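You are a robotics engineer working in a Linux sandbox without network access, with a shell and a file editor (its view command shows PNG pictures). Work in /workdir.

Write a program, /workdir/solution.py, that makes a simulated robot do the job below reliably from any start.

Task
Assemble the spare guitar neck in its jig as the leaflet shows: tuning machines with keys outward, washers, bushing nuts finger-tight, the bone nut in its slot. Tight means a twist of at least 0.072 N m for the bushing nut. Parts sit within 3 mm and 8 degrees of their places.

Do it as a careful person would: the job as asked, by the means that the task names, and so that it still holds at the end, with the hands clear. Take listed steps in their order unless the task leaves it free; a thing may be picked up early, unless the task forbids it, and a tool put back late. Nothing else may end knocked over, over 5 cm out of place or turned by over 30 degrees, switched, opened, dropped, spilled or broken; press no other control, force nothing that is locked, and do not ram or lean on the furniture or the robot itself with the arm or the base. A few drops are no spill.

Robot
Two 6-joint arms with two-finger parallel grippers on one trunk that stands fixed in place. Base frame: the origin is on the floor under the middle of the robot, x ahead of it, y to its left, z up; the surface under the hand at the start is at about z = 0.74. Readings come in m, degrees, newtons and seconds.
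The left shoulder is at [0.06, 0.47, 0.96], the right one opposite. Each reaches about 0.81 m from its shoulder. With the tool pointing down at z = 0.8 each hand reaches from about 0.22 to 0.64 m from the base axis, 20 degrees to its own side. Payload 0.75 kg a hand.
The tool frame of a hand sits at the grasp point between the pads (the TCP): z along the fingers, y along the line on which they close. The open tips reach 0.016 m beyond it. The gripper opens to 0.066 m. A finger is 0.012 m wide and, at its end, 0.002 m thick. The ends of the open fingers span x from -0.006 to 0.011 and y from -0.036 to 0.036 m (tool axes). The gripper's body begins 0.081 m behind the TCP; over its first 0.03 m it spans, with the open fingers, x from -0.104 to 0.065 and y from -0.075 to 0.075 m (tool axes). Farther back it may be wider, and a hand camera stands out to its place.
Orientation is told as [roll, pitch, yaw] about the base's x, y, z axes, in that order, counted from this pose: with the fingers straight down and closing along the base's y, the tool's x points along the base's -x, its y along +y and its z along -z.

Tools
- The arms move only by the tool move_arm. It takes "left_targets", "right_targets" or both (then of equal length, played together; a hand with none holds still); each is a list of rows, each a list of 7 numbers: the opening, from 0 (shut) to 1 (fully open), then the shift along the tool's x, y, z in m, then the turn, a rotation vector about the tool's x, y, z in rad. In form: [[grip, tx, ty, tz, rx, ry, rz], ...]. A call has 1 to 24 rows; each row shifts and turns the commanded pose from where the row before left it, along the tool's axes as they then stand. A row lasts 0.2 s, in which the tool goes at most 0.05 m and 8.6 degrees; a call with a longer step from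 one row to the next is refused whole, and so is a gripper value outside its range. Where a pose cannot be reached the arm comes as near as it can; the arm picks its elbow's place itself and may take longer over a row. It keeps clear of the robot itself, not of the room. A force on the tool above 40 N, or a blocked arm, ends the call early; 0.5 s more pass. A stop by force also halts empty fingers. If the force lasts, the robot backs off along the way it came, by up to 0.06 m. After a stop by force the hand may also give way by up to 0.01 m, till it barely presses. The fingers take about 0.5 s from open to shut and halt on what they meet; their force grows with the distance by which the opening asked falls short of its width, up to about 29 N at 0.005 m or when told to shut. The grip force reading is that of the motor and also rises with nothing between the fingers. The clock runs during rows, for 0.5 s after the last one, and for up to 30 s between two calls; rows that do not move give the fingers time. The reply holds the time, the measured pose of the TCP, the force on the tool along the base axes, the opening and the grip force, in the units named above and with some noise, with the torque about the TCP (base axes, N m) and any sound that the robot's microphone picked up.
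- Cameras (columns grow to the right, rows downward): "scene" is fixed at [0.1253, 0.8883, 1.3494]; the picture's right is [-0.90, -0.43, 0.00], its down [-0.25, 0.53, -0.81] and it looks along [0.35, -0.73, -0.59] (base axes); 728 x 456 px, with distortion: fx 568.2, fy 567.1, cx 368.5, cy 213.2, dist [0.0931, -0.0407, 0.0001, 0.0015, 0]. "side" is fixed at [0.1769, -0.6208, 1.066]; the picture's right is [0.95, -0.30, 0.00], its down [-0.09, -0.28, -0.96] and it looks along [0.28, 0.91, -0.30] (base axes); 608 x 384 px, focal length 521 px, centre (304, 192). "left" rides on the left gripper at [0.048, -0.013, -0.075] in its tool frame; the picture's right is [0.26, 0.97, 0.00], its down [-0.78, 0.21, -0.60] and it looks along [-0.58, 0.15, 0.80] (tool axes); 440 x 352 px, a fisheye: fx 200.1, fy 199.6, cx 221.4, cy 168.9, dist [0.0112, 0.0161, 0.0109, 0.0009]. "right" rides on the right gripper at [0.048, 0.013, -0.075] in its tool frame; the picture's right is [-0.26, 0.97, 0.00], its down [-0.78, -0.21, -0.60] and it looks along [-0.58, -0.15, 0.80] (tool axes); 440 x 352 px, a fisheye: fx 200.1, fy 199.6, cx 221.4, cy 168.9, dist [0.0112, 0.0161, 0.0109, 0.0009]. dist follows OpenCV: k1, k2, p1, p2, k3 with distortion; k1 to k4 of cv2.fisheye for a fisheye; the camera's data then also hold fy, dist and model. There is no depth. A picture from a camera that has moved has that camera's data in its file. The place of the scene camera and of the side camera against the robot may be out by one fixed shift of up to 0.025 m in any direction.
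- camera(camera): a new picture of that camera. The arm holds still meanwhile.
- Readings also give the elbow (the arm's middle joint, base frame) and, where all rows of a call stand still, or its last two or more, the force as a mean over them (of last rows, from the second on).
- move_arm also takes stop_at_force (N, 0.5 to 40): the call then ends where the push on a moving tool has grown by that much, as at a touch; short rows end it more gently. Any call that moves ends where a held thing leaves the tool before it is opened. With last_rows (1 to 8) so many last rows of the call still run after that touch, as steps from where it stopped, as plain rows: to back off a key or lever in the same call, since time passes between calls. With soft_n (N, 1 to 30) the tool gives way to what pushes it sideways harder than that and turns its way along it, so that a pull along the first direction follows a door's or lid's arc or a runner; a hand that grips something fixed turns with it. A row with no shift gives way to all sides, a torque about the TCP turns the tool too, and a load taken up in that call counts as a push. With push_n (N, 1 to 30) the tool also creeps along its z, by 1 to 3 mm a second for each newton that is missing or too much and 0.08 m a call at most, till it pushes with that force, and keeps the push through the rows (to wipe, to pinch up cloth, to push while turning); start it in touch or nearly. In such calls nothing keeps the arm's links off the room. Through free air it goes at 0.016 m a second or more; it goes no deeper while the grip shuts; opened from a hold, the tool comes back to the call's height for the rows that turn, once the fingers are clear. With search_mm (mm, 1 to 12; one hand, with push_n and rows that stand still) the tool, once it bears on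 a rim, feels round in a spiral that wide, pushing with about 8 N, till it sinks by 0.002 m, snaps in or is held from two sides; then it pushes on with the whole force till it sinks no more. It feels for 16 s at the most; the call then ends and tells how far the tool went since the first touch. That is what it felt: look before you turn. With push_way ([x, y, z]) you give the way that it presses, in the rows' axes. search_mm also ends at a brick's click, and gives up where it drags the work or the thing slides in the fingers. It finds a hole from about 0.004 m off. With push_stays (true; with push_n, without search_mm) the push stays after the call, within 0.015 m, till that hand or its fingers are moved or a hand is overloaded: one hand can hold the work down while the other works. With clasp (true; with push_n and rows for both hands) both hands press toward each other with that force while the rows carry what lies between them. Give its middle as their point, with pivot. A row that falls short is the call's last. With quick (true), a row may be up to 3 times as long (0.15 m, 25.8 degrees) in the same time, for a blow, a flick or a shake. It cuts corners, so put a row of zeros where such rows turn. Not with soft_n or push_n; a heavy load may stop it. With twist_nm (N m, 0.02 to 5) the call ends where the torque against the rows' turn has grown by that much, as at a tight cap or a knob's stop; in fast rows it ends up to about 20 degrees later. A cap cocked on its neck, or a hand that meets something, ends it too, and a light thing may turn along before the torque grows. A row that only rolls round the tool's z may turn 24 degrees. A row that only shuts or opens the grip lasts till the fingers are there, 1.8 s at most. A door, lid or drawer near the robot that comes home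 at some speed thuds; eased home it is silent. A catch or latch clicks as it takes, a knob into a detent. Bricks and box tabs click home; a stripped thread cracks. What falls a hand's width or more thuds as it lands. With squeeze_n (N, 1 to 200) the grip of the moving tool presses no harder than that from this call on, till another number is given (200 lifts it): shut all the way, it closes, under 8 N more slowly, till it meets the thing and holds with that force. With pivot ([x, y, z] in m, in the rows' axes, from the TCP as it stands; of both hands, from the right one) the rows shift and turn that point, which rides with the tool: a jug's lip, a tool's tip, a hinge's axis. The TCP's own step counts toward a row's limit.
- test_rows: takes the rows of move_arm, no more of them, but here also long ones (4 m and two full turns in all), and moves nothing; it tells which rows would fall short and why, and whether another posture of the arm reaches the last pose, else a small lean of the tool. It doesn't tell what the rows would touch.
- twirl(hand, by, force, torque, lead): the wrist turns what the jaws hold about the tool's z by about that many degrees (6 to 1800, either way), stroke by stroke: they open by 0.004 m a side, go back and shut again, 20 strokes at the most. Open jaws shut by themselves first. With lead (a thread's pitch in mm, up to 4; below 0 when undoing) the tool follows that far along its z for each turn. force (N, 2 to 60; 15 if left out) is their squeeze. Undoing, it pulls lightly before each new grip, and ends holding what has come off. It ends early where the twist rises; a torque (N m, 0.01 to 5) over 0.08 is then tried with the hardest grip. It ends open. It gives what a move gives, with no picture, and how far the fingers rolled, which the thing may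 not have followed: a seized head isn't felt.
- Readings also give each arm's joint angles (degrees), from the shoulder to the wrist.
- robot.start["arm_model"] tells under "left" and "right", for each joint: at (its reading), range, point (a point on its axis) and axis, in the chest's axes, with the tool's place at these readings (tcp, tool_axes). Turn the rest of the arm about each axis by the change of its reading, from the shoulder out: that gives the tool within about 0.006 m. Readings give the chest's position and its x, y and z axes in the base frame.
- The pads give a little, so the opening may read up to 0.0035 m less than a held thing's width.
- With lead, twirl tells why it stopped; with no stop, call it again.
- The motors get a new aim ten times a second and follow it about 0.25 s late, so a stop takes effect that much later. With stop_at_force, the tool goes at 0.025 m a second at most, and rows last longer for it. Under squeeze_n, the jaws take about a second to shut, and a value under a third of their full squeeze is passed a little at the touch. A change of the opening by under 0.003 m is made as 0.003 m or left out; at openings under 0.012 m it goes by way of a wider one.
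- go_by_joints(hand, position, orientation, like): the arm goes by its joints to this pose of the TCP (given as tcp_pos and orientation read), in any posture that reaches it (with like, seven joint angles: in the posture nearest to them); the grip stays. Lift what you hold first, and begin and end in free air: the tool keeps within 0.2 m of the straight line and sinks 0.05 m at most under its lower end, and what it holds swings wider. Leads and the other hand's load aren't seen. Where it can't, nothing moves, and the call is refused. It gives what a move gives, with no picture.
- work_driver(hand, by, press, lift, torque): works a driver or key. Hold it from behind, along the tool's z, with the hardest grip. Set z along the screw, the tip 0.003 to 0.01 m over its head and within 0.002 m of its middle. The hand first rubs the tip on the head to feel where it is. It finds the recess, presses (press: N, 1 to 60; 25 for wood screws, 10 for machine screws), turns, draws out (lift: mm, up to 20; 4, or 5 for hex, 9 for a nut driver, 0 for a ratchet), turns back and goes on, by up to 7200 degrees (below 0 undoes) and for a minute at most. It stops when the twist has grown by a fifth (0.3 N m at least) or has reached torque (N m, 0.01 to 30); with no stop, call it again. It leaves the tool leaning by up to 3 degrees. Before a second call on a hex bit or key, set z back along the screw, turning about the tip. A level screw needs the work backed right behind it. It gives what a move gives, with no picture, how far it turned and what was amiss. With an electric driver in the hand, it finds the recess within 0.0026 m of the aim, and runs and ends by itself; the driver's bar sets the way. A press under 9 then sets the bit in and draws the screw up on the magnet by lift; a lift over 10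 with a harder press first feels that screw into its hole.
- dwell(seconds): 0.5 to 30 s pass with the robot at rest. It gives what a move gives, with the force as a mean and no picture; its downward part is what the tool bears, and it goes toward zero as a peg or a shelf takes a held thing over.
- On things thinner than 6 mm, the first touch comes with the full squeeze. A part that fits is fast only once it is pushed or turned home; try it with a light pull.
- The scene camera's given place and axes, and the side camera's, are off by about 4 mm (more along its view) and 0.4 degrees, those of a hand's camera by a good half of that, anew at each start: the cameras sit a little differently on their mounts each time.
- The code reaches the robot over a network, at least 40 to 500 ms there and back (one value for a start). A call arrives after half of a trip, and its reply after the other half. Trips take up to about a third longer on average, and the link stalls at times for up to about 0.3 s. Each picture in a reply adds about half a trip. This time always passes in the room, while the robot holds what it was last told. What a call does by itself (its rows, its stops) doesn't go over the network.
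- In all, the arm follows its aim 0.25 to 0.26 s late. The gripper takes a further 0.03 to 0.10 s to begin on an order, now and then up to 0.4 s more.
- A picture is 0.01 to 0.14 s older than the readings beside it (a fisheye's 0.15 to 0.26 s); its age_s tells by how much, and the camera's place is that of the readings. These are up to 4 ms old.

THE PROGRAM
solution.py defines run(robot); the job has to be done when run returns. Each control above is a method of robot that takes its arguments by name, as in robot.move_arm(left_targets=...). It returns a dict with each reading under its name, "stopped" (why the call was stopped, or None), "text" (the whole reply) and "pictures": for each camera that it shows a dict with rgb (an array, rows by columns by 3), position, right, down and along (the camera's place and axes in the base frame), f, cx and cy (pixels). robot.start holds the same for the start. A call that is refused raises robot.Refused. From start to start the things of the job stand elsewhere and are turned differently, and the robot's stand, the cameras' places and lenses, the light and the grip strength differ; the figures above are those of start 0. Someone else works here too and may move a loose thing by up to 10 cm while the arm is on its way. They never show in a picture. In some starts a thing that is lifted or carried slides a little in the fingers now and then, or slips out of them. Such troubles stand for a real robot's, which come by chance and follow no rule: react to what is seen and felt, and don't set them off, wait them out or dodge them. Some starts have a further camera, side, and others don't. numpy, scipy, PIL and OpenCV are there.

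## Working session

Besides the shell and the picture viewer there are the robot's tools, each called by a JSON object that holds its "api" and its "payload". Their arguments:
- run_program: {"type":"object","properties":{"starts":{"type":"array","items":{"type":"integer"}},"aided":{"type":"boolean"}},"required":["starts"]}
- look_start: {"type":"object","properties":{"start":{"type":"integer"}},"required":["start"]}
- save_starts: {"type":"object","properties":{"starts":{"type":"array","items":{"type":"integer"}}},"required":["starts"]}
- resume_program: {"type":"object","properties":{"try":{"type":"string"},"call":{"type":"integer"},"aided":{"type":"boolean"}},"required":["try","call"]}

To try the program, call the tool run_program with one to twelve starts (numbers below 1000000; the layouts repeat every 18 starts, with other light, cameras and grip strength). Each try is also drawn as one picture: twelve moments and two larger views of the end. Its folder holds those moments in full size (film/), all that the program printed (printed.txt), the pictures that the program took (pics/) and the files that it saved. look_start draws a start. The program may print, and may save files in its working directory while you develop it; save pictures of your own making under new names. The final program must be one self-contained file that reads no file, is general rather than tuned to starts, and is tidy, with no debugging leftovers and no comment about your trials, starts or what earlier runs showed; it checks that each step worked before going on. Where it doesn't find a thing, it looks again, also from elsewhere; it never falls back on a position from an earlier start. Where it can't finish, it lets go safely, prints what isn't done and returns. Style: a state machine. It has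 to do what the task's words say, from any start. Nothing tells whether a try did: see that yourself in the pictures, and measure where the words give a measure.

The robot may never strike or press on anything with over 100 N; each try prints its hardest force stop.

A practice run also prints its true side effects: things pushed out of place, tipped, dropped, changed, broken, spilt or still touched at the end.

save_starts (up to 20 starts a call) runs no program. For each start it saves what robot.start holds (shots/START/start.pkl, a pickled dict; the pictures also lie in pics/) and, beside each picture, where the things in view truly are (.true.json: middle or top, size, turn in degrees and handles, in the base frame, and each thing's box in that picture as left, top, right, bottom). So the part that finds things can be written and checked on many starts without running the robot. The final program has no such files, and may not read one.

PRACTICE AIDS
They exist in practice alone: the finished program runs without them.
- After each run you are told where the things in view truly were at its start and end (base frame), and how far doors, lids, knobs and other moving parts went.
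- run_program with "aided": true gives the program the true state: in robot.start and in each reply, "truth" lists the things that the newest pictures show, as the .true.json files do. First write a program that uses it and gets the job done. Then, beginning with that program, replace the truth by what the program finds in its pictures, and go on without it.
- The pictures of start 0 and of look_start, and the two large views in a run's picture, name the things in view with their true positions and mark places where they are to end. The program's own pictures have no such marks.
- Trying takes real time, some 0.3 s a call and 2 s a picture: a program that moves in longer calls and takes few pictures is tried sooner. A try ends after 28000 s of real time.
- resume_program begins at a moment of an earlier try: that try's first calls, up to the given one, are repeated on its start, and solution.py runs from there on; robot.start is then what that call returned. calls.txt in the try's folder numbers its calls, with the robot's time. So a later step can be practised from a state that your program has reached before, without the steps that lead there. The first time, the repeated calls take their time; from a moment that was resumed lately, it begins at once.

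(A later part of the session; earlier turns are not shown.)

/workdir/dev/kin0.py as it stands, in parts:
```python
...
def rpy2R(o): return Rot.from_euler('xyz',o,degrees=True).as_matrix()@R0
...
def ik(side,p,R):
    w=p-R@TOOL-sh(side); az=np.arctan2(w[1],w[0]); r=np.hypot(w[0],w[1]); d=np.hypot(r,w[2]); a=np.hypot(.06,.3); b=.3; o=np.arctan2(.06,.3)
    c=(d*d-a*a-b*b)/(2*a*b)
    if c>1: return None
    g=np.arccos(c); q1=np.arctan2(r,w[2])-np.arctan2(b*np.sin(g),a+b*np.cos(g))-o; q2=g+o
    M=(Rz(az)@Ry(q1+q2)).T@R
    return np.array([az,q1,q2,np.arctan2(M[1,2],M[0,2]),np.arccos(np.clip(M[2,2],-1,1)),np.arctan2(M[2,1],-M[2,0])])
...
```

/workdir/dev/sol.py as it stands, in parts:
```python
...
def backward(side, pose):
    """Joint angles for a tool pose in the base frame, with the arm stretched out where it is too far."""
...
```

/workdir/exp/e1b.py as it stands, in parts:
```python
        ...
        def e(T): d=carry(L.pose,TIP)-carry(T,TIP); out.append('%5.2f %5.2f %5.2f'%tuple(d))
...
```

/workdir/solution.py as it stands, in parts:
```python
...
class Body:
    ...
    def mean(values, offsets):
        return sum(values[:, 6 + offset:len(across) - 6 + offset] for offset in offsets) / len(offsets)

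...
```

{"api": "run_program", "payload": {"starts": [0,13,23], "aided": true}}

```text
start 0: the program ran to its end; ended at 180 s after 86 calls; force stops 0; side effects: none; picture: runs/008_start0/film.png
truly, at the start (base frame, m): guitar neck middle [0.633, 0.215, 0.775], turned -90.0 degrees; tuning machine middle [0.39, 0.483, 0.76], turned 97.0 degrees; washer middle [0.383, 0.117, 0.749], turned -96.0 degrees; tuning machine middle [0.358, 0.346, 0.76], turned -98.0 degrees; washer middle [0.375, 0.076, 0.749], turned -71.0 degrees; tuning machine middle [0.436, 0.217, 0.76], turned 27.0 degrees; washer middle [0.403, 0.043, 0.757], turned -90.0 degrees; tuning machine middle [0.403, 0.398, 0.76], turned -80.0 degrees; washer middle [0.403, 0.007, 0.757], turned -90.0 degrees; tuning machine middle [0.433, 0.559, 0.76], turned -110.0 degrees; washer middle [0.363, -0.029, 0.749], turned -91.0 degrees; tuning machine middle [0.347, 0.27, 0.76], turned -62.0 degrees; washer middle [0.403, -0.065, 0.757], turned -90.0 degrees; bone nut middle [0.383, -0.103, 0.76], turned -90.0 degrees; bushing nut middle [0.364, 0.44, 0.746], turned 124.0 degrees; bushing nut middle [0.604, 0.255, 0.746], turned -33.0 degrees
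truly, at the end (base frame, m): guitar neck middle [0.633, 0.215, 0.775], turned -90.0 degrees; tuning machine middle [0.39, 0.483, 0.76], turned 97.0 degrees; washer middle [0.383, 0.117, 0.749], turned -96.0 degrees; tuning machine middle [0.358, 0.346, 0.76], turned -98.0 degrees; washer middle [0.375, 0.076, 0.749], turned -71.0 degrees; tuning machine middle [0.436, 0.217, 0.76], turned 27.0 degrees; washer middle [0.403, 0.043, 0.757], turned -90.0 degrees; tuning machine middle [0.403, 0.398, 0.76], turned -80.0 degrees; washer middle [0.403, 0.007, 0.757], turned -90.0 degrees; tuning machine middle [0.433, 0.559, 0.76], turned -110.0 degrees; washer middle [0.363, -0.029, 0.749], turned -91.0 degrees; tuning machine middle [0.347, 0.27, 0.76], turned -62.0 degrees; washer middle [0.403, -0.065, 0.757], turned -90.0 degrees; bone nut middle [0.383, -0.103, 0.76], turned -90.0 degrees; bushing nut middle [0.364, 0.44, 0.746], turned 124.0 degrees; bushing nut middle [0.604, 0.255, 0.746], turned -33.0 degrees
 [ 0.08 -0.07  0.13]
first right 0.49 [-3.15  5.14] -3.0 [(97, 105), (50, 56), (36, 69), (0, 0)]
R [ 0.57  3.3  -2.57] [0.28 0.03 0.08] [(133, 135), (114, 116), (46, 82), (0, 0)]
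R [-1.52 -0.58  1.16] [ 0.09 -0.09  0.17] [(49, 58), (33, 41), (27, 51), (0, 0)]
R [ 0.73  0.74 -1.06] [-0.    0.16  0.16] [(99, 121), (0, 0), (10, 29), (0, 0)]
R [ 0.3   0.42 -1.06] [0.37 0.07 0.01] [(81, 89), (10, 18), (63, 120), (0, 0)]
R [ 0.09 -0.3  -0.5 ] [0.22 0.32 0.13] [(161, 171), (82, 85), (49, 95), (0, 0)]
fingers True [0.99 1.53 1.36] [ 0.01  0.08 -0.02]
first left 0.62 [ 2.77 -7.05] 2.0 [(110, 146), (7, 7), (40, 44), (0, 0)]
L [-0.52  0.73  1.55] [0.08 0.63 0.46] [(173, 184), (98, 98), (54, 83), (0, 0)]
L [ 1.76 -0.87  0.58] [0.09 0.16 0.07] [(93, 93), (55, 56), (38, 39), (0, 0)]
L [-0.02  0.53 -0.34] [-0.03  0.03  0.03] [(105, 130), (0, 0), (20, 20), (0, 0)]
L [-0.86 -0.11 -0.02] [-0.07  0.1   0.08] [(122, 166), (0, 0), (27, 32), (0, 0)]
L [ 0.07  0.06 -0.11] [-0.01  0.06 -0.  ] [(118, 142), (0, 0), (51, 52), (0, 0)]
L [-0.61  0.2  -0.05] [-0.01  0.05  0.04] [(132, 142), (0, 0), (67, 94), (0, 0)]
L [ 0.34 -0.15  0.3 ] [0.09 0.12 0.07] [(116, 131), (67, 74), (39, 41), (0, 0)]
[array([ 0., -0.,  0.]), array([-134.45,   35.37,   -0.  ]), array([115.97,   0.04,  22.  ]), array([115.9,   0. ,   0. ])] [np.float64(-0.0), np.float64(-0.03), np.float64(-0.01), np.float64(0.0)] 70.2
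 0.63 -1.09  1.03 | -1.66  1.96 -5.24 |  1.30 -1.02  4.18 | -0.02  1.55  1.37 | -1.15  0.77 -1.23 | -0.84 -1.14  0.97
-0.57  0.10 -1.50 |  0.37  0.74 -0.97 | -1.17 -0.56 -1.18 |  1.40  0.83  0.48 |  0.84 -0.27  1.48 | -0.72 -0.74 -0.29
-0.29  0.66 -0.17 | -0.47 -1.02 -0.08 |  0.93 -0.19 -0.80 |  0.70  0.02 -0.79 | -0.20  1.15 -0.48 |  0.33 -0.12 -0.58
-1.33 -1.84  0.28 | -0.33 -0.75  0.51 |  0.61  1.17 -0.87 |  2.64 -0.45  0.88 |  1.70  0.08  0.99 |  0.31 -0.14 -0.44
 1.58 -1.04 -0.35 |  0.54 -0.46  0.99 | -0.14  0.59  0.27 | -1.05  0.21 -3.16 | -2.19  1.13 -2.66 |  1.33 -2.07  2.28
-0.20  0.42 -2.40 |  0.76  0.22  2.73 |  0.54  0.25  1.83 |  0.64 -0.05  1.13 |  0.97 -0.49  1.35 | -0.34 -0.12  0.84
-0.00  1.23 -0.67 |  0.60  0.32  0.90 | -1.15  2.19 -1.74 | -1.31  1.28 -0.66 |  0.22  1.40  0.03 |  0.23  0.34  0.43
 0.58 -0.83  0.37 |  0.87  1.40 -1.84 |  0.44  0.06 -0.57 |  0.17 -0.55  0.31 | -0.35 -0.14  0.42 | -0.52  0.17  0.05
[[ 0.11  0.   -0.27  0.  ]
 [ 0.15  0.14 -0.3  -0.05]
 [-0.17  0.15 -0.11 -0.05]
 [ 0.04  1.03 -0.08  0.15]
 [-0.13  0.84 -0.12  0.06]
 [ 0.05  0.71 -0.34  0.  ]] 179.7

start 13: the program ran to its end; ended at 172 s after 86 calls; force stops 0; side effects: none; picture: runs/008_start13/film.png
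truly, at the start (base frame, m): guitar neck middle [0.583, 0.115, 0.775], turned -90.0 degrees; tuning machine middle [0.34, 0.323, 0.76], turned 84.0 degrees; washer middle [0.364, 0.018, 0.753], turned -84.0 degrees; tuning machine middle [0.319, 0.394, 0.76], turned -53.0 degrees; washer middle [0.353, -0.021, 0.757], turned -90.0 degrees; tuning machine middle [0.293, 0.243, 0.76], turned -87.0 degrees; washer middle [0.326, -0.056, 0.749], turned -107.0 degrees; tuning machine middle [0.406, 0.277, 0.76], turned 163.0 degrees; washer middle [0.353, -0.093, 0.757], turned -90.0 degrees; tuning machine middle [0.314, 0.139, 0.76], turned 100.0 degrees; washer middle [0.353, -0.129, 0.757], turned -90.0 degrees; tuning machine middle [0.401, -0.141, 0.76], turned 131.0 degrees; washer middle [0.327, -0.167, 0.749], turned -91.0 degrees; bone nut middle [0.333, -0.203, 0.76], turned -90.0 degrees; bushing nut middle [0.535, 0.158, 0.746], turned 179.0 degrees; bushing nut middle [0.395, 0.044, 0.746], turned -138.0 degrees
truly, at the end (base frame, m): guitar neck middle [0.583, 0.115, 0.775], turned -90.0 degrees; tuning machine middle [0.34, 0.323, 0.76], turned 84.0 degrees; washer middle [0.364, 0.018, 0.753], turned -84.0 degrees; tuning machine middle [0.319, 0.394, 0.76], turned -53.0 degrees; washer middle [0.353, -0.021, 0.757], turned -90.0 degrees; tuning machine middle [0.293, 0.243, 0.76], turned -87.0 degrees; washer middle [0.326, -0.056, 0.749], turned -107.0 degrees; tuning machine middle [0.406, 0.277, 0.76], turned 163.0 degrees; washer middle [0.353, -0.093, 0.757], turned -90.0 degrees; tuning machine middle [0.314, 0.139, 0.76], turned 100.0 degrees; washer middle [0.353, -0.129, 0.757], turned -90.0 degrees; tuning machine middle [0.401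, -0.141, 0.76], turned 131.0 degrees; washer middle [0.327, -0.167, 0.749], turned -91.0 degrees; bone nut middle [0.333, -0.203, 0.76], turned -90.0 degrees; bushing nut middle [0.535, 0.158, 0.746], turned 179.0 degrees; bushing nut middle [0.395, 0.044, 0.746], turned -138.0 degrees
.24 0.05 0.03]
first right 0.54 [  6.38 -31.16] 1.0 [(131, 139), (11, 11), (62, 96), (0, 0)]
R [ 3.44 -1.85  2.06] [-0.15  0.36 -0.16] [(124, 131), (110, 111), (35, 83), (0, 0)]
R [-0.88 -0.9  -0.5 ] [-0.19  0.14  0.18] [(46, 51), (32, 35), (24, 49), (0, 0)]
R [-0.11  0.15 -0.21] [-0.14 -0.1  -0.02] [(89, 112), (0, 0), (16, 25), (0, 0)]
R [ 0.27 -0.83 -0.84] [ 0.39 -0.02 -0.04] [(108, 117), (15, 15), (62, 118), (0, 0)]
R [ 0.06 -0.13  0.21] [ 0.04  0.06 -0.05] [(144, 165), (78, 83), (38, 86), (0, 0)]
fingers False [0. 0. 0.] [0. 0. 0.]
first left 0.61 [  0.85 -22.86] -3.0 [(85, 114), (9, 9), (32, 32), (0, 0)]
L [ 2.41 -2.29 -2.03] [0.1  1.02 0.38] [(163, 181), (98, 99), (48, 89), (0, 0)]
L [-0.35 -1.19 -1.18] [-0.02  0.32 -0.15] [(96, 102), (33, 33), (43, 43), (0, 0)]
L [ 0.37  0.08 -0.99] [ 0.02 -0.03 -0.08] [(102, 123), (0, 0), (20, 20), (0, 0)]
L [ 0.66 -0.53 -2.52] [-0.17  0.   -0.03] [(132, 169), (0, 0), (33, 34), (0, 0)]
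L [ 0.55  0.03 -0.79] [ 0.02 -0.03  0.11] [(109, 129), (0, 0), (47, 48), (0, 0)]
L [-0.38  0.97 -1.05] [-0.01  0.04 -0.04] [(129, 139), (0, 0), (57, 88), (0, 0)]
L [ 1.72 -0.89 -0.08] [-0.08 -0.29  0.04] [(114, 132), (63, 70), (25, 40), (0, 0)]
[array([-0.,  0.,  0.]), array([-134.32,   34.83,   -0.  ]), array([116.08,  -0.26,  22.  ]), array([115.9,   0. ,   0. ])] [np.float64(0.0), np.float64(0.02), np.float64(-0.02), np.float64(0.0)] 67.5
 1.04 -1.67 -0.84 | -2.10  0.89 -3.98 | -1.67  0.62 -1.31 | -0.56 -1.40  1.83 | -0.42  0.94 -3.59 | -1.32  1.08 -2.27
-1.28 -0.85 -1.89 |  0.09 -0.17  0.86 |  0.32 -0.15 -0.24 |  0.22 -0.35 -0.14 |  0.22 -0.55 -0.14 |  0.86  0.41 -0.09
 0.60 -0.57  1.82 | -0.78 -1.12  0.31 | -0.20  0.04 -0.48 | -0.40  0.41 -0.50 | -1.04  0.63  0.04 |  0.49 -1.32  1.25
-0.57 -1.84  0.38 | -0.74 -0.46  0.49 | -0.77 -0.15  0.21 | -0.53  0.32 -1.15 |  0.17 -1.25  0.01 | -0.81 -0.33  0.99
-0.39  0.75 -0.30 | -1.47  0.23 -1.53 | -0.87 -0.69 -1.54 | -0.09 -0.66  2.02 | -0.63  2.11 -1.51 |  0.23  1.02  0.57
 0.10 -1.36  0.50 | -0.28 -1.18  2.40 | -0.11 -0.93  1.42 | -0.11 -0.08  0.53 |  1.01 -0.06 -0.35 |  1.09 -0.40  1.35
 1.37  0.93 -0.06 |  1.15  0.37  1.85 |  0.56  0.58  0.25 | -0.25  1.59 -1.83 |  0.50  0.16  1.31 | -0.50  1.19 -0.46
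 0.51 -1.73  2.28 |  0.97 -0.75  1.21 |  0.35  0.28 -0.07 | -0.50  0.46 -0.43 | -0.72  0.47 -0.50 |  0.80 -1.40  1.54
[[ 0.    0.   -0.34  0.  ]
 [ 0.07  0.14 -0.4  -0.04]
 [-0.4   0.18 -0.02 -0.03]
 [ 0.14  0.7  -0.1   0.03]
 [ 0.03  0.98  0.09  0.14]
 [-0.13  0.65 -0.23  0.  ]] 171.8

start 23: the program ran to its end; ended at 153 s after 86 calls; force stops 0; side effects: none; picture: runs/008_start23/film.png
truly, at the start (base frame, m): guitar neck middle [0.533, 0.115, 0.775], turned -90.0 degrees; tuning machine middle [0.33, 0.478, 0.76], turned -96.0 degrees; washer middle [0.284, 0.026, 0.749], turned -83.0 degrees; tuning machine middle [0.256, 0.248, 0.76], turned 80.0 degrees; washer middle [0.279, -0.012, 0.749], turned -98.0 degrees; tuning machine middle [0.352, 0.238, 0.76], turned 43.0 degrees; washer middle [0.316, -0.043, 0.749], turned -92.0 degrees; tuning machine middle [0.244, 0.38, 0.76], turned 63.0 degrees; washer middle [0.282, -0.087, 0.749], turned -103.0 degrees; tuning machine middle [0.239, 0.116, 0.76], turned -135.0 degrees; washer middle [0.286, -0.124, 0.749], turned -84.0 degrees; tuning machine middle [0.323, 0.099, 0.76], turned -112.0 degrees; washer middle [0.273, -0.162, 0.749], turned -88.0 degrees; bone nut middle [0.283, -0.203, 0.76], turned -90.0 degrees; bushing nut middle [0.469, 0.01, 0.746], turned 115.0 degrees; bushing nut middle [0.269, -0.229, 0.754], turned -174.0 degrees
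truly, at the end (base frame, m): guitar neck middle [0.533, 0.115, 0.775], turned -90.0 degrees; tuning machine middle [0.33, 0.478, 0.76], turned -96.0 degrees; washer middle [0.284, 0.026, 0.749], turned -83.0 degrees; tuning machine middle [0.256, 0.248, 0.76], turned 80.0 degrees; washer middle [0.279, -0.012, 0.749], turned -98.0 degrees; tuning machine middle [0.352, 0.238, 0.76], turned 43.0 degrees; washer middle [0.316, -0.043, 0.749], turned -92.0 degrees; tuning machine middle [0.244, 0.38, 0.76], turned 63.0 degrees; washer middle [0.282, -0.087, 0.749], turned -103.0 degrees; tuning machine middle [0.239, 0.116, 0.76], turned -135.0 degrees; washer middle [0.286, -0.124, 0.749], turned -84.0 degrees; tuning machine middle [0.323, 0.099, 0.76], turned -112.0 degrees; washer middle [0.273, -0.162, 0.749], turned -88.0 degrees; bone nut middle [0.283, -0.203, 0.76], turned -90.0 degrees; bushing nut middle [0.469, 0.01, 0.746], turned 115.0 degrees; bushing nut middle [0.269, -0.229, 0.754], turned -174.0 degrees
3 ]
first right 0.51 [-7.52 -2.59] -4.0 [(131, 136), (7, 7), (27, 87), (0, 0)]
R [-7.05  6.37 -4.89] [-0.95 -0.93  0.27] [(133, 135), (113, 116), (48, 80), (0, 0)]
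R [-0.76 -0.76  1.46] [-0.   -0.12  0.04] [(48, 52), (45, 47), (26, 48), (0, 0)]
R [-0.47 -0.46 -0.39] [-0.33  0.06  0.04] [(103, 133), (0, 0), (8, 25), (0, 0)]
R [ 0.2  -0.62 -0.69] [0.09 0.25 0.01] [(118, 126), (28, 29), (51, 119), (0, 0)]
R [-0.2   0.14 -0.29] [-0.11  0.08 -0.14] [(159, 163), (81, 85), (32, 98), (0, 0)]
fingers True [ 3.44  1.54 -2.8 ] [-0.03  0.05  0.04]
first left 0.6 [-10.77  56.95] -2.0 [(46, 134), (0, 12), (24, 54), (0, 0)]
L [ -1.05 -11.94  -2.9 ] [ 2.37 -0.7   0.53] [(136, 181), (68, 99), (46, 84), (0, 0)]
L [-0.65 -0.01 -0.98] [ 0.01  0.16 -0.07] [(86, 91), (22, 58), (39, 39), (0, 0)]
L [ 0.45  0.04 -0.89] [-0.09 -0.1   0.02] [(69, 133), (0, 0), (14, 19), (0, 0)]
L [-0.21 -0.06 -0.24] [-0.03  0.09 -0.01] [(65, 169), (0, 0), (23, 30), (0, 0)]
L [-0.06 -0.16 -0.22] [-0.01  0.02  0.12] [(95, 142), (0, 0), (42, 50), (0, 0)]
L [-0.22  0.26 -0.24] [-0.01  0.07  0.03] [(64, 137), (0, 0), (41, 93), (0, 0)]
L [ 0.28 -0.15  0.06] [0.03 0.13 0.07] [(100, 130), (54, 74), (36, 40), (0, 0)]
[array([-0.,  0.,  0.]), array([-134.49,   35.01,   -0.  ]), array([116.3 ,  -0.62,  22.  ]), array([115.9,   0. ,   0. ])] [np.float64(-0.0), np.float64(-0.02), np.float64(-0.03), np.float64(0.0)] 58.2
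 0.07  2.44 -1.09 | -0.67  0.26 -1.27 | -0.07  0.58 -2.58 |  0.38 -0.75  4.48 | -0.97  0.78 -0.60 |  0.31 -1.04  1.62
-0.42 -0.49 -1.54 |  0.30  4.10 -5.49 |  3.58 -1.21  1.82 |  0.50 -0.04  0.33 |  1.18 -1.52 -0.34 | -0.05 -0.40  0.34
 1.06 -0.07  1.91 | -0.88 -1.00 -0.13 | -0.91  0.18 -1.30 | -0.48  0.47 -0.46 |  0.03  0.57 -0.66 |  0.52 -0.01  0.12
 0.44 -2.08  1.31 |  1.67 -1.31  0.93 |  1.11  0.19  0.37 |  0.71  0.40  0.18 |  0.08  0.42  0.06 |  1.03  0.10  0.90
-0.42  1.70 -1.15 | -0.46  2.48 -4.64 | -2.50  1.93 -5.09 | -0.44  1.16 -3.79 | -1.88  1.21 -4.95 | -1.08  1.20 -2.84
 0.19 -0.56 -2.07 | -0.04  0.52 -3.04 | -0.08  2.29 -4.08 |  0.03  1.87 -3.05 | -0.07  1.75 -2.52 | -0.94  1.68 -4.77
 1.22  1.76  1.51 | -1.77  3.58 -3.79 |  0.71 -2.74  2.36 | -0.36  0.66 -0.57 |  0.76 -0.47  0.74 |  0.05 -0.10  0.68
 1.84 -1.31  1.86 |  1.20 -2.76  1.45 |  0.25 -1.39  0.80 | -1.09  0.87 -0.90 |  0.00  0.15  0.38 |  0.13 -0.14  1.10
[[ 0.03  0.   -0.21  0.  ]
 [ 0.13  0.1   0.02 -0.09]
 [ 0.35  0.22 -0.33 -0.04]
 [-0.04  0.24 -0.11  0.07]
 [-0.28  0.53 -0.1   0.01]
 [ 0.    0.71 -0.29  0.  ]] 153.0
```

```bash
cd /workdir; cat > tmp/m1.py <<'E'
import sys,pickle; sys.path.insert(0,'/workdir/dev')
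from sol import *
np.set_printoptions(precision=2,suppress=True,linewidth=220,floatmode='fixed',sign=' ')
L=[e for e in pickle.load(open(f'/workdir/runs/{sys.argv[1]}/log.pkl','rb')) if e.get('side')=='left' and e['kind']=='move_arm']
for a,b in zip(L,L[1:]):
    if b['tag']!='motion': continue
    c0,c1=backward('left',a['command']),backward('left',b['command'])
    dc,dq,lag=np.degrees(c1-c0),np.degrees(b['joints']-a['joints']),np.degrees(b['joints']-c1)
    print(b['n'],len(b['args']['left_targets']),' | '.join('%6.2f %6.2f %5.2f'%(dc[j],dq[j],lag[j]) for j in (0,1,2,4,5)))
E
python3 tmp/m1.py 008_start23 | head -50
```

```text
39 18  -3.60  -3.49  0.25 |  26.20  24.59  0.31 | -39.99 -38.74  1.70 |   0.32   0.81 -0.01 | -100.48 -99.58  0.41
40 7   0.55  -0.02 -0.31 |   1.48   1.42  0.25 |   3.87   3.03  0.86 |  -4.35  -4.34  0.00 |  -2.24  -2.24  0.40
41 5   0.00   0.08 -0.23 |   0.04   0.24  0.45 |  -1.08  -0.26  1.68 |   0.51   0.07 -0.44 |   0.00   0.04  0.44
42 5  -0.46  -0.01  0.22 |  -1.91  -0.92  1.43 |  -0.08   0.60  2.37 |   0.00  -0.34 -0.78 |   0.00  -0.68 -0.24
43 5   0.00  -0.03  0.19 |   1.90   0.66  0.19 |  -0.00  -0.50  1.87 |   0.00   0.61 -0.18 |   0.80   0.35 -0.70
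44 5   0.46   0.05 -0.21 |   0.28   0.18  0.09 |   0.02  -0.12  1.72 |  -0.67  -0.63 -0.14 |   0.00   0.51 -0.19
45 15   4.62   4.52 -0.31 | -20.76 -18.75  2.10 |  32.22  30.91  0.41 | -30.91 -30.54  0.23 |  70.57  70.38 -0.37
46 7   0.00   0.31 -0.00 |   4.78   3.09  0.41 |   0.23   0.80  0.99 |  -3.28  -3.29  0.22 |  -0.00   0.69  0.32
47 5  -0.54  -0.08  0.46 |  -1.78   0.05  2.24 |  -1.17  -1.18  0.98 |  -0.00   0.01  0.24 |  -0.86  -0.15  1.03
48 5  -0.08  -0.20  0.34 |   0.00  -0.41  1.84 |   1.09   1.11  1.00 |   0.00  -0.70 -0.47 |   0.00  -0.47  0.56
49 5  -0.01  -0.03  0.32 |   1.74   0.49  0.59 |  -1.01  -0.92  1.09 |   0.29   0.62 -0.13 |  -0.00  -0.05  0.51
50 5   0.00  -0.03  0.29 |  -1.42  -0.06  1.95 |   1.00   0.56  0.66 |  -0.51  -0.40 -0.01 |   0.00  -0.07  0.45
51 14  -6.13  -6.17  0.26 |  -5.51  -5.70  1.76 |  -2.97  -2.39  1.23 |  40.23  40.07 -0.17 | -63.48 -63.42  0.50
52 7   0.65   0.09 -0.31 |   3.87   2.44  0.33 |   2.51   1.88  0.60 |  -4.29  -4.34 -0.23 |   0.00  -0.31  0.19
53 5   0.05   0.03 -0.33 |   0.00   0.12  0.45 |   0.00   0.01  0.61 |   0.24   0.18 -0.28 |   0.77  -0.08 -0.65
54 5   0.00   0.08 -0.25 |  -1.53  -0.22  1.76 |  -0.00   0.25  0.86 |  -0.00  -0.20 -0.49 |  -0.00   0.60 -0.06
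55 5   0.01   0.05 -0.21 |   1.51   0.05  0.30 |  -0.79  -0.05  1.60 |   0.00   0.00 -0.49 |  -0.66   0.05  0.65
56 5  -0.52   0.01  0.32 |   0.25   0.41  0.46 |   0.13  -0.34  1.13 |  -0.55   0.01  0.07 |  -0.00  -0.30  0.35
57 14  11.90  11.08 -0.50 | -34.08 -33.28  1.27 |  52.05  51.05  0.13 | -18.08 -18.00  0.14 |  64.08  62.98 -0.74
58 7   0.06   0.28 -0.29 |   4.76   3.68  0.19 |   1.83   1.94  0.25 |  -5.56  -5.92 -0.22 |   0.09   0.32 -0.51
59 5   0.00   0.07 -0.22 |   0.03   0.08  0.24 |   0.05   0.03  0.23 |   0.23   0.29 -0.15 |   0.00  -0.05 -0.56
60 5  -0.57  -0.04  0.32 |   0.00  -0.03  0.21 |   0.00   0.10  0.33 |  -0.18  -0.07 -0.05 |   0.00   0.15 -0.40
61 5   0.00  -0.08  0.24 |  -0.00   0.01  0.23 |  -0.00   0.01  0.34 |  -0.00   0.08  0.03 |   0.00   0.01 -0.39
62 5   0.55   0.09 -0.23 |   0.41   0.31  0.13 |   0.11   0.06  0.29 |  -0.53  -0.57 -0.01 |   0.00   0.18 -0.21
63 17 -10.61 -10.11  0.27 |  45.97  45.65 -0.19 | -88.05 -85.56  2.79 |  27.40  26.58 -0.83 | -69.03 -69.06 -0.24
64 7   0.60   0.13 -0.20 |   1.89   1.95 -0.13 |   2.99   2.52  2.31 |  -3.65  -3.84 -1.02 |  -1.97  -2.08 -0.35
65 5  -0.54  -0.17  0.17 |   0.11   0.09 -0.15 |  -0.89  -0.15  3.05 |   0.32   0.30 -1.04 |   0.70   0.12 -0.92
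66 5   0.53   0.16 -0.20 |   0.09   0.22 -0.03 |  -0.11  -0.64  2.52 |   0.12   0.03 -1.14 |  -0.00   0.28 -0.65
67 5  -0.50  -0.15  0.15 |   0.03  -0.02 -0.09 |  -0.10   0.27  2.90 |  -0.00  -0.01 -1.15 |   0.00  -0.04 -0.68
68 5   0.49   0.14 -0.21 |   0.23   0.23 -0.09 |   0.12  -0.36  2.42 |  -0.30   0.04 -0.81 |   0.00   0.12 -0.56
69 15   4.64   4.55 -0.30 | -21.18 -18.98  2.12 |  32.71  30.74  0.44 | -31.56 -30.69  0.05 |  70.41  70.96 -0.02
70 7   0.07   0.19 -0.19 |   4.27   2.50  0.34 |   1.36   1.58  0.66 |  -3.86  -4.04 -0.12 |  -0.55  -0.01  0.52
71 5  -0.47   0.03  0.32 |  -1.89   0.02  2.25 |  -0.00  -0.03  0.63 |  -0.00   0.49  0.37 |  -0.00  -0.09  0.43
72 5   0.00  -0.01  0.30 |  -0.00  -0.06  2.19 |  -0.00  -0.05  0.58 |   0.03   0.02  0.35 |  -0.00  -0.01  0.42
73 5   0.00  -0.01  0.29 |  -0.10  -0.09  2.20 |   0.01   0.10  0.68 |   0.00  -0.12  0.24 |   0.00  -0.01  0.40
74 5   0.00  -0.10  0.19 |   2.16   0.53  0.57 |   0.06  -0.01  0.61 |  -0.35  -0.32  0.27 |   0.00  -0.31  0.09
75 15  -6.24  -6.04  0.40 |  -6.94  -5.83  1.68 |  -4.25  -2.85  2.01 |  40.77  39.96 -0.54 | -63.67 -62.96  0.81
76 7  -0.17  -0.33  0.24 |   4.04   2.68  0.32 |   2.82   2.10  1.29 |  -4.43  -4.02 -0.13 |  -0.22  -0.73  0.31
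77 5   0.49  -0.07 -0.32 |  -1.69  -0.20  1.82 |  -1.15  -0.89  1.54 |  -0.01  -0.30 -0.43 |   0.00  -0.11  0.19
78 5  -0.00   0.05 -0.27 |   1.68   0.03  0.17 |   1.07   0.54  1.01 |   0.37   0.10 -0.70 |  -0.00  -0.05  0.14
79 5   0.00   0.07 -0.20 |   0.00   0.14  0.31 |  -1.02  -0.54  1.49 |   0.00   0.31 -0.39 |   0.00   0.09  0.23
80 5  -0.49  -0.06  0.23 |   0.24   0.01  0.08 |   1.08   0.61  1.01 |  -0.78  -0.76 -0.36 |  -0.00  -0.27 -0.04
81 14  12.14  11.79 -0.12 | -34.18 -33.12  1.14 |  51.15  50.65  0.51 | -17.95 -17.78 -0.19 |  64.27  64.05 -0.26
82 7  -0.49  -0.23  0.13 |   4.85   3.88  0.17 |   1.79   1.64  0.35 |  -5.48  -5.62 -0.33 |   0.00   0.16 -0.11
83 5   0.47   0.00 -0.34 |   0.02   0.02  0.16 |   0.08   0.15  0.42 |   0.31   0.13 -0.51 |   0.00   0.08 -0.02
84 5   0.00   0.05 -0.28 |  -0.00   0.25  0.41 |   0.04   0.06  0.44 |   0.00   0.39 -0.12 |  -0.59  -0.45  0.12
85 5  -0.00   0.15 -0.13 |  -1.06  -0.27  1.20 |   0.00   0.09  0.53 |  -0.31  -0.32 -0.13 |  -0.00  -0.13 -0.01
86 5  -0.44  -0.03  0.27 |   1.42   0.31  0.09 |   0.11   0.10  0.52 |  -0.55  -0.51 -0.09 |   0.58   0.45 -0.14
```

```bash
cd /workdir; cat > tmp/m2.py <<'E'
import sys,pickle; sys.path.insert(0,'/workdir/dev')
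from kin0 import *
np.set_printoptions(precision=2,suppress=True,linewidth=220,floatmode='fixed',sign=' ')
A,B=[[e for e in pickle.load(open(f'/workdir/runs/{r}/log.pkl','rb')) if e['kind']=='move' and e['side']==sys.argv[3]] for r in sys.argv[1:3]]
prev=None
for a,b in list(zip(A,B))[int(sys.argv[4]):int(sys.argv[5])]:
    s=a['side']; qc=ik(s,a['p'],a['R']); o=[]
    for e in (a,b):
        r=e['reply']; o.append(np.degrees(ik(s,np.array(r[s+'_tcp_pos']),rpy2R(r[s+'_orientation']))-qc))
    print(a['tag'],np.degrees(qc-prev) if prev is not None else '',o[0],o[1]-o[0]); prev=qc
E
python3 tmp/m2.py 005_start0 005_start20 right 0 60
```

```text
  [ 0.18  0.36  1.29  0.09  0.45  0.69] [ 0.03  0.22 -0.34 -0.18  0.42 -0.19]
```

```bash
cd /workdir; python3 tmp/m2.py 005_start0 005_start20 left 0 64; sed -n '/^def run/,$p' runs/005_start0/solution.py 2>/dev/null | head -40; ls runs/005_start0
```

```text
  [-0.53  0.21 -0.03  0.02  0.36 -0.54] [ 0.33 -0.05  0.13 -0.07 -0.20  0.47]
def run(robot):
  try:
    t0=time.time()
    L=Arm(robot,'left'); R=Arm(robot,'right')
    L.sync([0.35,0.30,0.98],R0); R.sync([0.35,-0.1,0.95],R0)
    R.go([0.54,-0.04,0.87],lean(42,32)); L.go([0.40,0.35,0.87],lean(0,0))
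    qr=ik('right',R.p,R.R); ql=ik('left',L.p,L.R)
    rng=np.random.default_rng(0); sg=np.radians([1,1.3,1,1,1,1])
    S={'step':[-2,-2,0],'ramp3':[-2,-2,-1.33,-.67,0],'ramp8':[-2,-2]+list(np.linspace(-2,0,9)[1:]),'osc':[2,-1.6,1.25,-1,.8,-.62,.48,-.36,.27,-.18,.1,0],'over':[-2,-2,0,-0.35]}
    for name,prof in S.items():
        for k in range(12):
            dl,dr=np.radians(rng.uniform(-.7,.7,(2,6)))
            both(L,R,[ql+dl+a*sg for a in prof],[qr+dr+a*sg for a in prof],(name,0))
            if k<6: both(L,R,[ql+dl+prof[-1]*sg],[qr+dr+prof[-1]*sg],(name,1))
    L.go([0.35,0.35,0.95],R0)
    for p,az,t,ro in [([0.40,-0.05,0.83],0,0,0),([0.40,-0.05,0.83],90,0,0),([0.40,-0.08,0.83],-60,0,0),([0.40,-0.08,0.83],160,0,0),([0.36,0.0,0.82],50,10,0),([0.42,0.05,0.84],50,25,0),([0.5,0.03,0.82],45,35,0),
        ([0.54,0.0,0.81],45,35,0),([0.54,0.0,0.82],10,40,0),([0.54,0.0,0.82],80,40,0),([0.54,-0.06,0.83],40,25,0),([0.54,-0.06,0.85],40,25,90),([0.54,-0.06,0.85],40,25,165),([0.54,-0.06,0.85],40,25,-90),([0.61,-0.06,0.86],40,40,0),([0.62,-0.02,0.88],40,45,-90),([0.45,-0.12,0.9],90,20,0),([0.48,-0.15,0.82],90,40,0),([0.38,-0.17,0.80],90,40,0),([0.35,-0.2,0.92],40,0,0)]:
        R.go(p,lean(az,t,ro),hold=2); R.look(tag='s')
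        if t==40 and az==80: R.look('scene'); R.look('side')
    R.go([0.33,-0.33,0.95],lean(20,0,0))
    for p,az,t,ro in [([0.38,0.3,0.86],0,0,0),([0.40,0.45,0.84],0,0,0),([0.5,0.5,0.84],0,0,0),([0.5,0.5,0.84],90,0,0),([0.52,0.5,0.84],160,0,0),([0.52,0.42,0.84],60,20,0),([0.58,0.42,0.86],0,0,0),([0.58,0.3,0.86],-90,0,0),([0.6,0.45,0.86],-160,0,0),([0.6,0.2,0.86],-90,30,0),([0.42,0.15,0.84],-90,0,0),([0.40,0.1,0.82],-45,0,0),([0.40,0.05,0.82],-90,0,0),([0.40,0.05,0.82],-170,0,0),([0.42,0.05,0.82],60,0,0),([0.53,0.0,0.82],-45,35,0),([0.53,-0.06,0.83],-48,45,0),([0.53,0.0,0.85],-45,35,90),([0.53,0.0,0.85],-45,35,160),([0.6,0.07,0.87],-40,35,90),([0.6,0.07,0.87],-40,35,-90),([0.4,0.25,0.98],-30,0,0)]:
        L.go(p,lean(az,t,ro),hold=2); L.look(tag='s')
    print('real',time.time()-t0)
  finally: save()
calls.txt
film
film.png
log.pkl
pics
printed.txt
solution.py
```

```bash
cd /workdir; cat > tmp/m2.py <<'E'
import sys,pickle; sys.path.insert(0,'/workdir/dev')
from kin0 import *
np.set_printoptions(precision=2,suppress=True,linewidth=220,floatmode='fixed',sign=' ')
for s in('left','right'):
  D=[]
  for r in ('005_start0','005_start20'):
    A=[e for e in pickle.load(open(f'/workdir/runs/{r}/log.pkl','rb')) if e['kind']=='move' and e['side']==s and isinstance(e['tag'],tuple)]
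    D.append(np.array([np.degrees(ik(s,np.array(e['reply'][s+'_tcp_pos']),rpy2R(e['reply'][s+'_orientation']))-ik(s,e['p'],e['R'])) for e in A]))
  tags=[e['tag'] for e in A]
  for n in ['step','ramp3','ramp8','osc','over']:
    k=[i for i,t in enumerate(tags) if t==(n,0)]; a,b=D[0][k],D[1][k]
    print(s,n,'mean',a.mean(0),'sd',a.std(0),b.std(0),'corr',np.array([np.corrcoef(a[:,j],b[:,j])[0,1] for j in range(6)]))
  k=[i for i,t in enumerate(tags) if t[0]=='ramp8']
  for i in k[:10]: print(tags[i],D[0][i],D[1][i])
E
python3 tmp/m2.py; sed -n '/^def run/,$p' runs/004_start0/solution.py | head -30
```

```text
def run(robot):
  try:
    L=Arm(robot,'left'); R=Arm(robot,'right')
    L.sync([0.35,0.30,0.98],R0); R.sync([0.35,-0.1,0.95],R0)
    R.go([0.47,-0.04,0.84],lean(45,25))
    q0=ik('right',R.p,R.R); print(np.degrees(q0))
    r=R.look(); print(list(r))
    for j in range(6):
        amp=[1.6,2.4,3.2,3.2,3.2,3.2][j]
        seq=list(range(1,9))+list(range(7,-9,-1))+list(range(-7,1))
        for k,i in enumerate(seq):
            q=q0.copy(); q[j]+=np.radians(amp*i/8); R.goq(q,hold=1,tag=('tri',j,i))
            if k in (7,15,23,31): R.look(tag=('tri',j,i))
    for p,az,t,ro in [([0.40,-0.05,0.83],0,0,0),([0.40,-0.05,0.83],90,0,0),([0.40,-0.08,0.83],-60,0,0),([0.40,-0.08,0.83],160,0,0),([0.36,0.0,0.82],50,10,0),([0.42,0.05,0.84],50,25,0),([0.5,0.03,0.82],45,35,0),
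        ([0.54,0.0,0.81],45,35,0),([0.54,0.0,0.82],10,40,0),([0.54,0.0,0.82],80,40,0),([0.54,-0.06,0.83],40,25,0),([0.54,-0.06,0.84],40,25,90),([0.54,-0.06,0.84],40,25,165),([0.54,-0.06,0.84],40,25,-90),([0.61,-0.06,0.86],40,40,0),([0.62,-0.02,0.86],40,45,-90),([0.45,-0.12,0.9],90,20,0),([0.48,-0.15,0.82],90,40,0),([0.38,-0.17,0.80],90,40,0),([0.35,-0.2,0.92],40,0,0)]:
        R.go(p,lean(az,t,ro),hold=2); R.look(tag='s')
        if t==40 and az==80: R.look('scene'); R.look('side')
    R.go([0.33,-0.33,0.95],lean(20,0,0))
    for p,az,t,ro in [([0.38,0.3,0.86],0,0,0),([0.40,0.45,0.84],0,0,0),([0.5,0.5,0.84],0,0,0),([0.5,0.5,0.84],90,0,0),([0.52,0.5,0.84],160,0,0),([0.52,0.42,0.84],60,20,0),([0.58,0.42,0.86],0,0,0),([0.58,0.3,0.86],-90,0,0),([0.6,0.45,0.86],-160,0,0),([0.6,0.2,0.86],-90,30,0),([0.42,0.15,0.84],-90,0,0),([0.40,0.1,0.82],-45,0,0),([0.40,0.05,0.82],-90,0,0),([0.40,0.05,0.82],-170,0,0),([0.42,0.05,0.82],60,0,0),([0.53,0.0,0.82],-45,35,0),([0.53,-0.06,0.83],-48,45,0),([0.53,0.0,0.83],-45,35,90),([0.53,0.0,0.84],-45,35,160),([0.6,0.07,0.86],-40,35,90),([0.6,0.07,0.86],-40,35,-90),([0.4,0.25,0.98],-30,0,0)]:
        L.go(p,lean(az,t,ro),hold=2); L.look(tag='s')
  finally: save()/workdir/tmp/m2.py:12: RuntimeWarning: Mean of empty slice.
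  print(s,n,'mean',a.mean(0),'sd',a.std(0),b.std(0),'corr',np.array([np.corrcoef(a[:,j],b[:,j])[0,1] for j in range(6)]))
numpy/_core/_methods.py:144: RuntimeWarning: invalid value encountered in scalar divide
  ret = ret.dtype.type(ret / rcount)
numpy/_core/_methods.py:222: RuntimeWarning: Degrees of freedom <= 0 for slice
  ret = _var(a, axis=axis, dtype=dtype, out=out, ddof=ddof,
numpy/_core/_methods.py:180: RuntimeWarning: invalid value encountered in divide
  arrmean = um.true_divide(arrmean, div, out=arrmean,
numpy/_core/_methods.py:214: RuntimeWarning: invalid value encountered in scalar divide
  ret = ret.dtype.type(ret / rcount)
Traceback (most recent call last):
  File "/workdir/tmp/m2.py", line 12, in <module>
    print(s,n,'mean',a.mean(0),'sd',a.std(0),b.std(0),'corr',np.array([np.corrcoef(a[:,j],b[:,j])[0,1] for j in range(6)]))
                                                                                   ~^^^^^
IndexError: too many indices for array: array is 1-dimensional, but 2 were indexed
```

```bash
cd /workdir; sed -i "s/and isinstance(e\['tag'\],tuple)\]/and isinstance(e['tag'],(tuple,list)) and len(e['tag'])==2]/" tmp/m2.py; python3 - <<'E'
import pickle,collections
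for r in ['004_start0','005_start0','005_start20','006_start0']:
    L=pickle.load(open(f'/workdir/runs/{r}/log.pkl','rb')); print(r,len(L),list(collections.Counter((e['kind'],str(e['tag'])[:9]) for e in L).items())[:8])
E
sed -i 's/005_start/006_start/g' tmp/m2.py; python3 tmp/m2.py 2>&1 | tail -32
```

```text
004_start0 307 [(('sync', ''), 2), (('move', ''), 44), (('cam', ''), 3), (('move', "('tri', 0"), 32), (('cam', "('tri', 0"), 4), (('move', "('tri', 1"), 32), (('cam', "('tri', 1"), 4), (('move', "('tri', 2"), 32)]
005_start0 4 [(('sync', ''), 2), (('move', ''), 2)]
005_start20 4 [(('sync', ''), 2), (('move', ''), 2)]
006_start0 272 [(('sync', ''), 2), (('move', ''), 46), (('move', "('step', "), 36), (('move', "('ramp3',"), 36), (('move', "('ramp8',"), 36), (('move', "('osc', 0"), 24), (('move', "('osc', 1"), 12), (('move', "('over', "), 36)]
left step mean [-0.17  0.17  1.01 -0.23  0.20 -0.20] sd [ 0.20  0.18  0.27  0.16  0.18  0.29] [ 0.09  0.13  0.17  0.17  0.18  0.16] corr [ 0.04  0.10  0.20 -0.18  0.13  0.28]
left ramp3 mean [-0.25  0.20  1.06 -0.21  0.11 -0.21] sd [ 0.14  0.09  0.12  0.16  0.14  0.19] [ 0.08  0.09  0.13  0.12  0.15  0.14] corr [-0.07  0.15  0.03  0.27 -0.05  0.08]
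left ramp8 mean [-0.24  0.16  1.02 -0.18  0.19 -0.28] sd [ 0.11  0.09  0.13  0.18  0.16  0.16] [ 0.10  0.08  0.13  0.14  0.14  0.14] corr [ 0.37 -0.15 -0.07  0.30 -0.33  0.44]
left osc mean [-0.01  0.65  0.62  0.10  0.03 -0.07] sd [ 0.07  0.18  0.21  0.07  0.16  0.17] [ 0.06  0.09  0.10  0.12  0.14  0.17] corr [ 0.16  0.73  0.59 -0.34 -0.34  0.28]
left over mean [-0.06  0.06  1.10  0.14  0.03 -0.26] sd [ 0.13  0.11  0.11  0.09  0.19  0.18] [ 0.09  0.06  0.13  0.14  0.18  0.22] corr [ 0.21  0.33  0.14  0.66 -0.30  0.06]
('ramp8', 0) [-0.37  0.08  1.17  0.04 -0.14 -0.64] [-0.32  0.23  0.89 -0.13  0.38 -0.20]
('ramp8', 1) [-0.34  0.10  1.13  0.04 -0.11 -0.62] [-0.32  0.21  0.89 -0.08  0.30 -0.23]
('ramp8', 0) [-0.48  0.06  1.02  0.08  0.30 -0.30] [-0.21  0.01  1.30 -0.11 -0.09 -0.12]
('ramp8', 1) [-0.49  0.04  1.03  0.12  0.22 -0.32] [-0.22  0.12  1.09 -0.11  0.01 -0.12]
('ramp8', 0) [-0.17  0.17  1.15  0.03 -0.00 -0.41] [-0.23  0.15  0.91 -0.13  0.31 -0.28]
('ramp8', 1) [-0.16  0.20  1.07  0.03  0.04 -0.40] [-0.21  0.23  0.87 -0.13  0.27 -0.27]
('ramp8', 0) [-0.24  0.24  0.98 -0.23  0.21 -0.44] [-0.22  0.23  0.91 -0.18  0.19 -0.14]
('ramp8', 1) [-0.14  0.35  0.84 -0.22  0.24 -0.34] [-0.21  0.25  0.86 -0.18  0.22 -0.13]
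('ramp8', 0) [-0.24  0.13  1.00 -0.09  0.18 -0.13] [-0.10  0.17  1.10 -0.36  0.06  0.17]
('ramp8', 1) [-0.24  0.18  0.93 -0.09  0.20 -0.13] [-0.10  0.23  1.01 -0.36  0.09  0.17]
right step mean [-0.08  0.60  1.10 -0.19  0.27 -0.31] sd [ 0.13  0.17  0.26  0.19  0.22  0.26] [ 0.09  0.14  0.25  0.23  0.27  0.22] corr [-0.51  0.30  0.17 -0.52  0.23 -0.54]
right ramp3 mean [-0.19  0.49  1.15 -0.29  0.23 -0.15] sd [ 0.09  0.12  0.22  0.20  0.25  0.27] [ 0.03  0.13  0.24  0.12  0.22  0.18] corr [ 0.58 -0.44 -0.44  0.00 -0.18  0.33]
right ramp8 mean [-0.40  0.83  0.57 -0.10  0.53 -0.37] sd [ 0.09  0.16  0.25  0.15  0.25  0.17] [ 0.08  0.16  0.28  0.13  0.20  0.20] corr [ 0.32  0.48  0.58  0.28  0.51  0.26]
right osc mean [-0.18  1.95  0.07  0.09  0.42 -0.27] sd [ 0.07  0.17  0.28  0.24  0.28  0.25] [ 0.05  0.14  0.15  0.18  0.15  0.13] corr [ 0.13  0.78 -0.25  0.26 -0.05 -0.32]
right over mean [-0.08  1.18  0.32  0.08  0.29 -0.32] sd [ 0.12  0.20  0.32  0.25  0.16  0.27] [ 0.07  0.14  0.24  0.18  0.17  0.23] corr [ 0.38  0.41  0.57  0.13  0.43  0.04]
('ramp8', 0) [-0.15  0.73  0.73 -0.42  0.59  0.04] [-0.45  0.78  0.63 -0.04  0.73 -0.33]
('ramp8', 1) [-0.15  0.79  0.69 -0.42  0.56  0.05] [-0.45  0.76  0.69  0.03  0.50 -0.29]
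('ramp8', 0) [-0.39  0.63  0.94 -0.16  0.36 -0.22] [-0.33  0.68  0.87 -0.14  0.47 -0.44]
('ramp8', 1) [-0.39  0.63  0.92 -0.01  0.27 -0.34] [-0.32  0.75  0.79 -0.15  0.48 -0.43]
('ramp8', 0) [-0.44  0.81  0.53 -0.05  0.70 -0.40] [-0.43  0.83  0.80 -0.20  0.51 -0.10]
('ramp8', 1) [-0.43  0.81  0.55 -0.05  0.58 -0.38] [-0.40  0.88  0.69 -0.22  0.57 -0.06]
('ramp8', 0) [-0.36  0.61  0.74 -0.15  0.02 -0.37] [-0.40  0.76  0.73 -0.28  0.57 -0.31]
('ramp8', 1) [-0.32  0.61  0.75 -0.26  0.01 -0.17] [-0.38  0.80  0.68 -0.29  0.59 -0.29]
('ramp8', 0) [-0.36  0.68  0.77 -0.22  0.53 -0.31] [-0.29  1.00  0.36 -0.27  0.92 -0.22]
('ramp8', 1) [-0.34  0.74  0.65 -0.23  0.60 -0.29] [-0.28  1.04  0.27 -0.28  0.98 -0.20]
```

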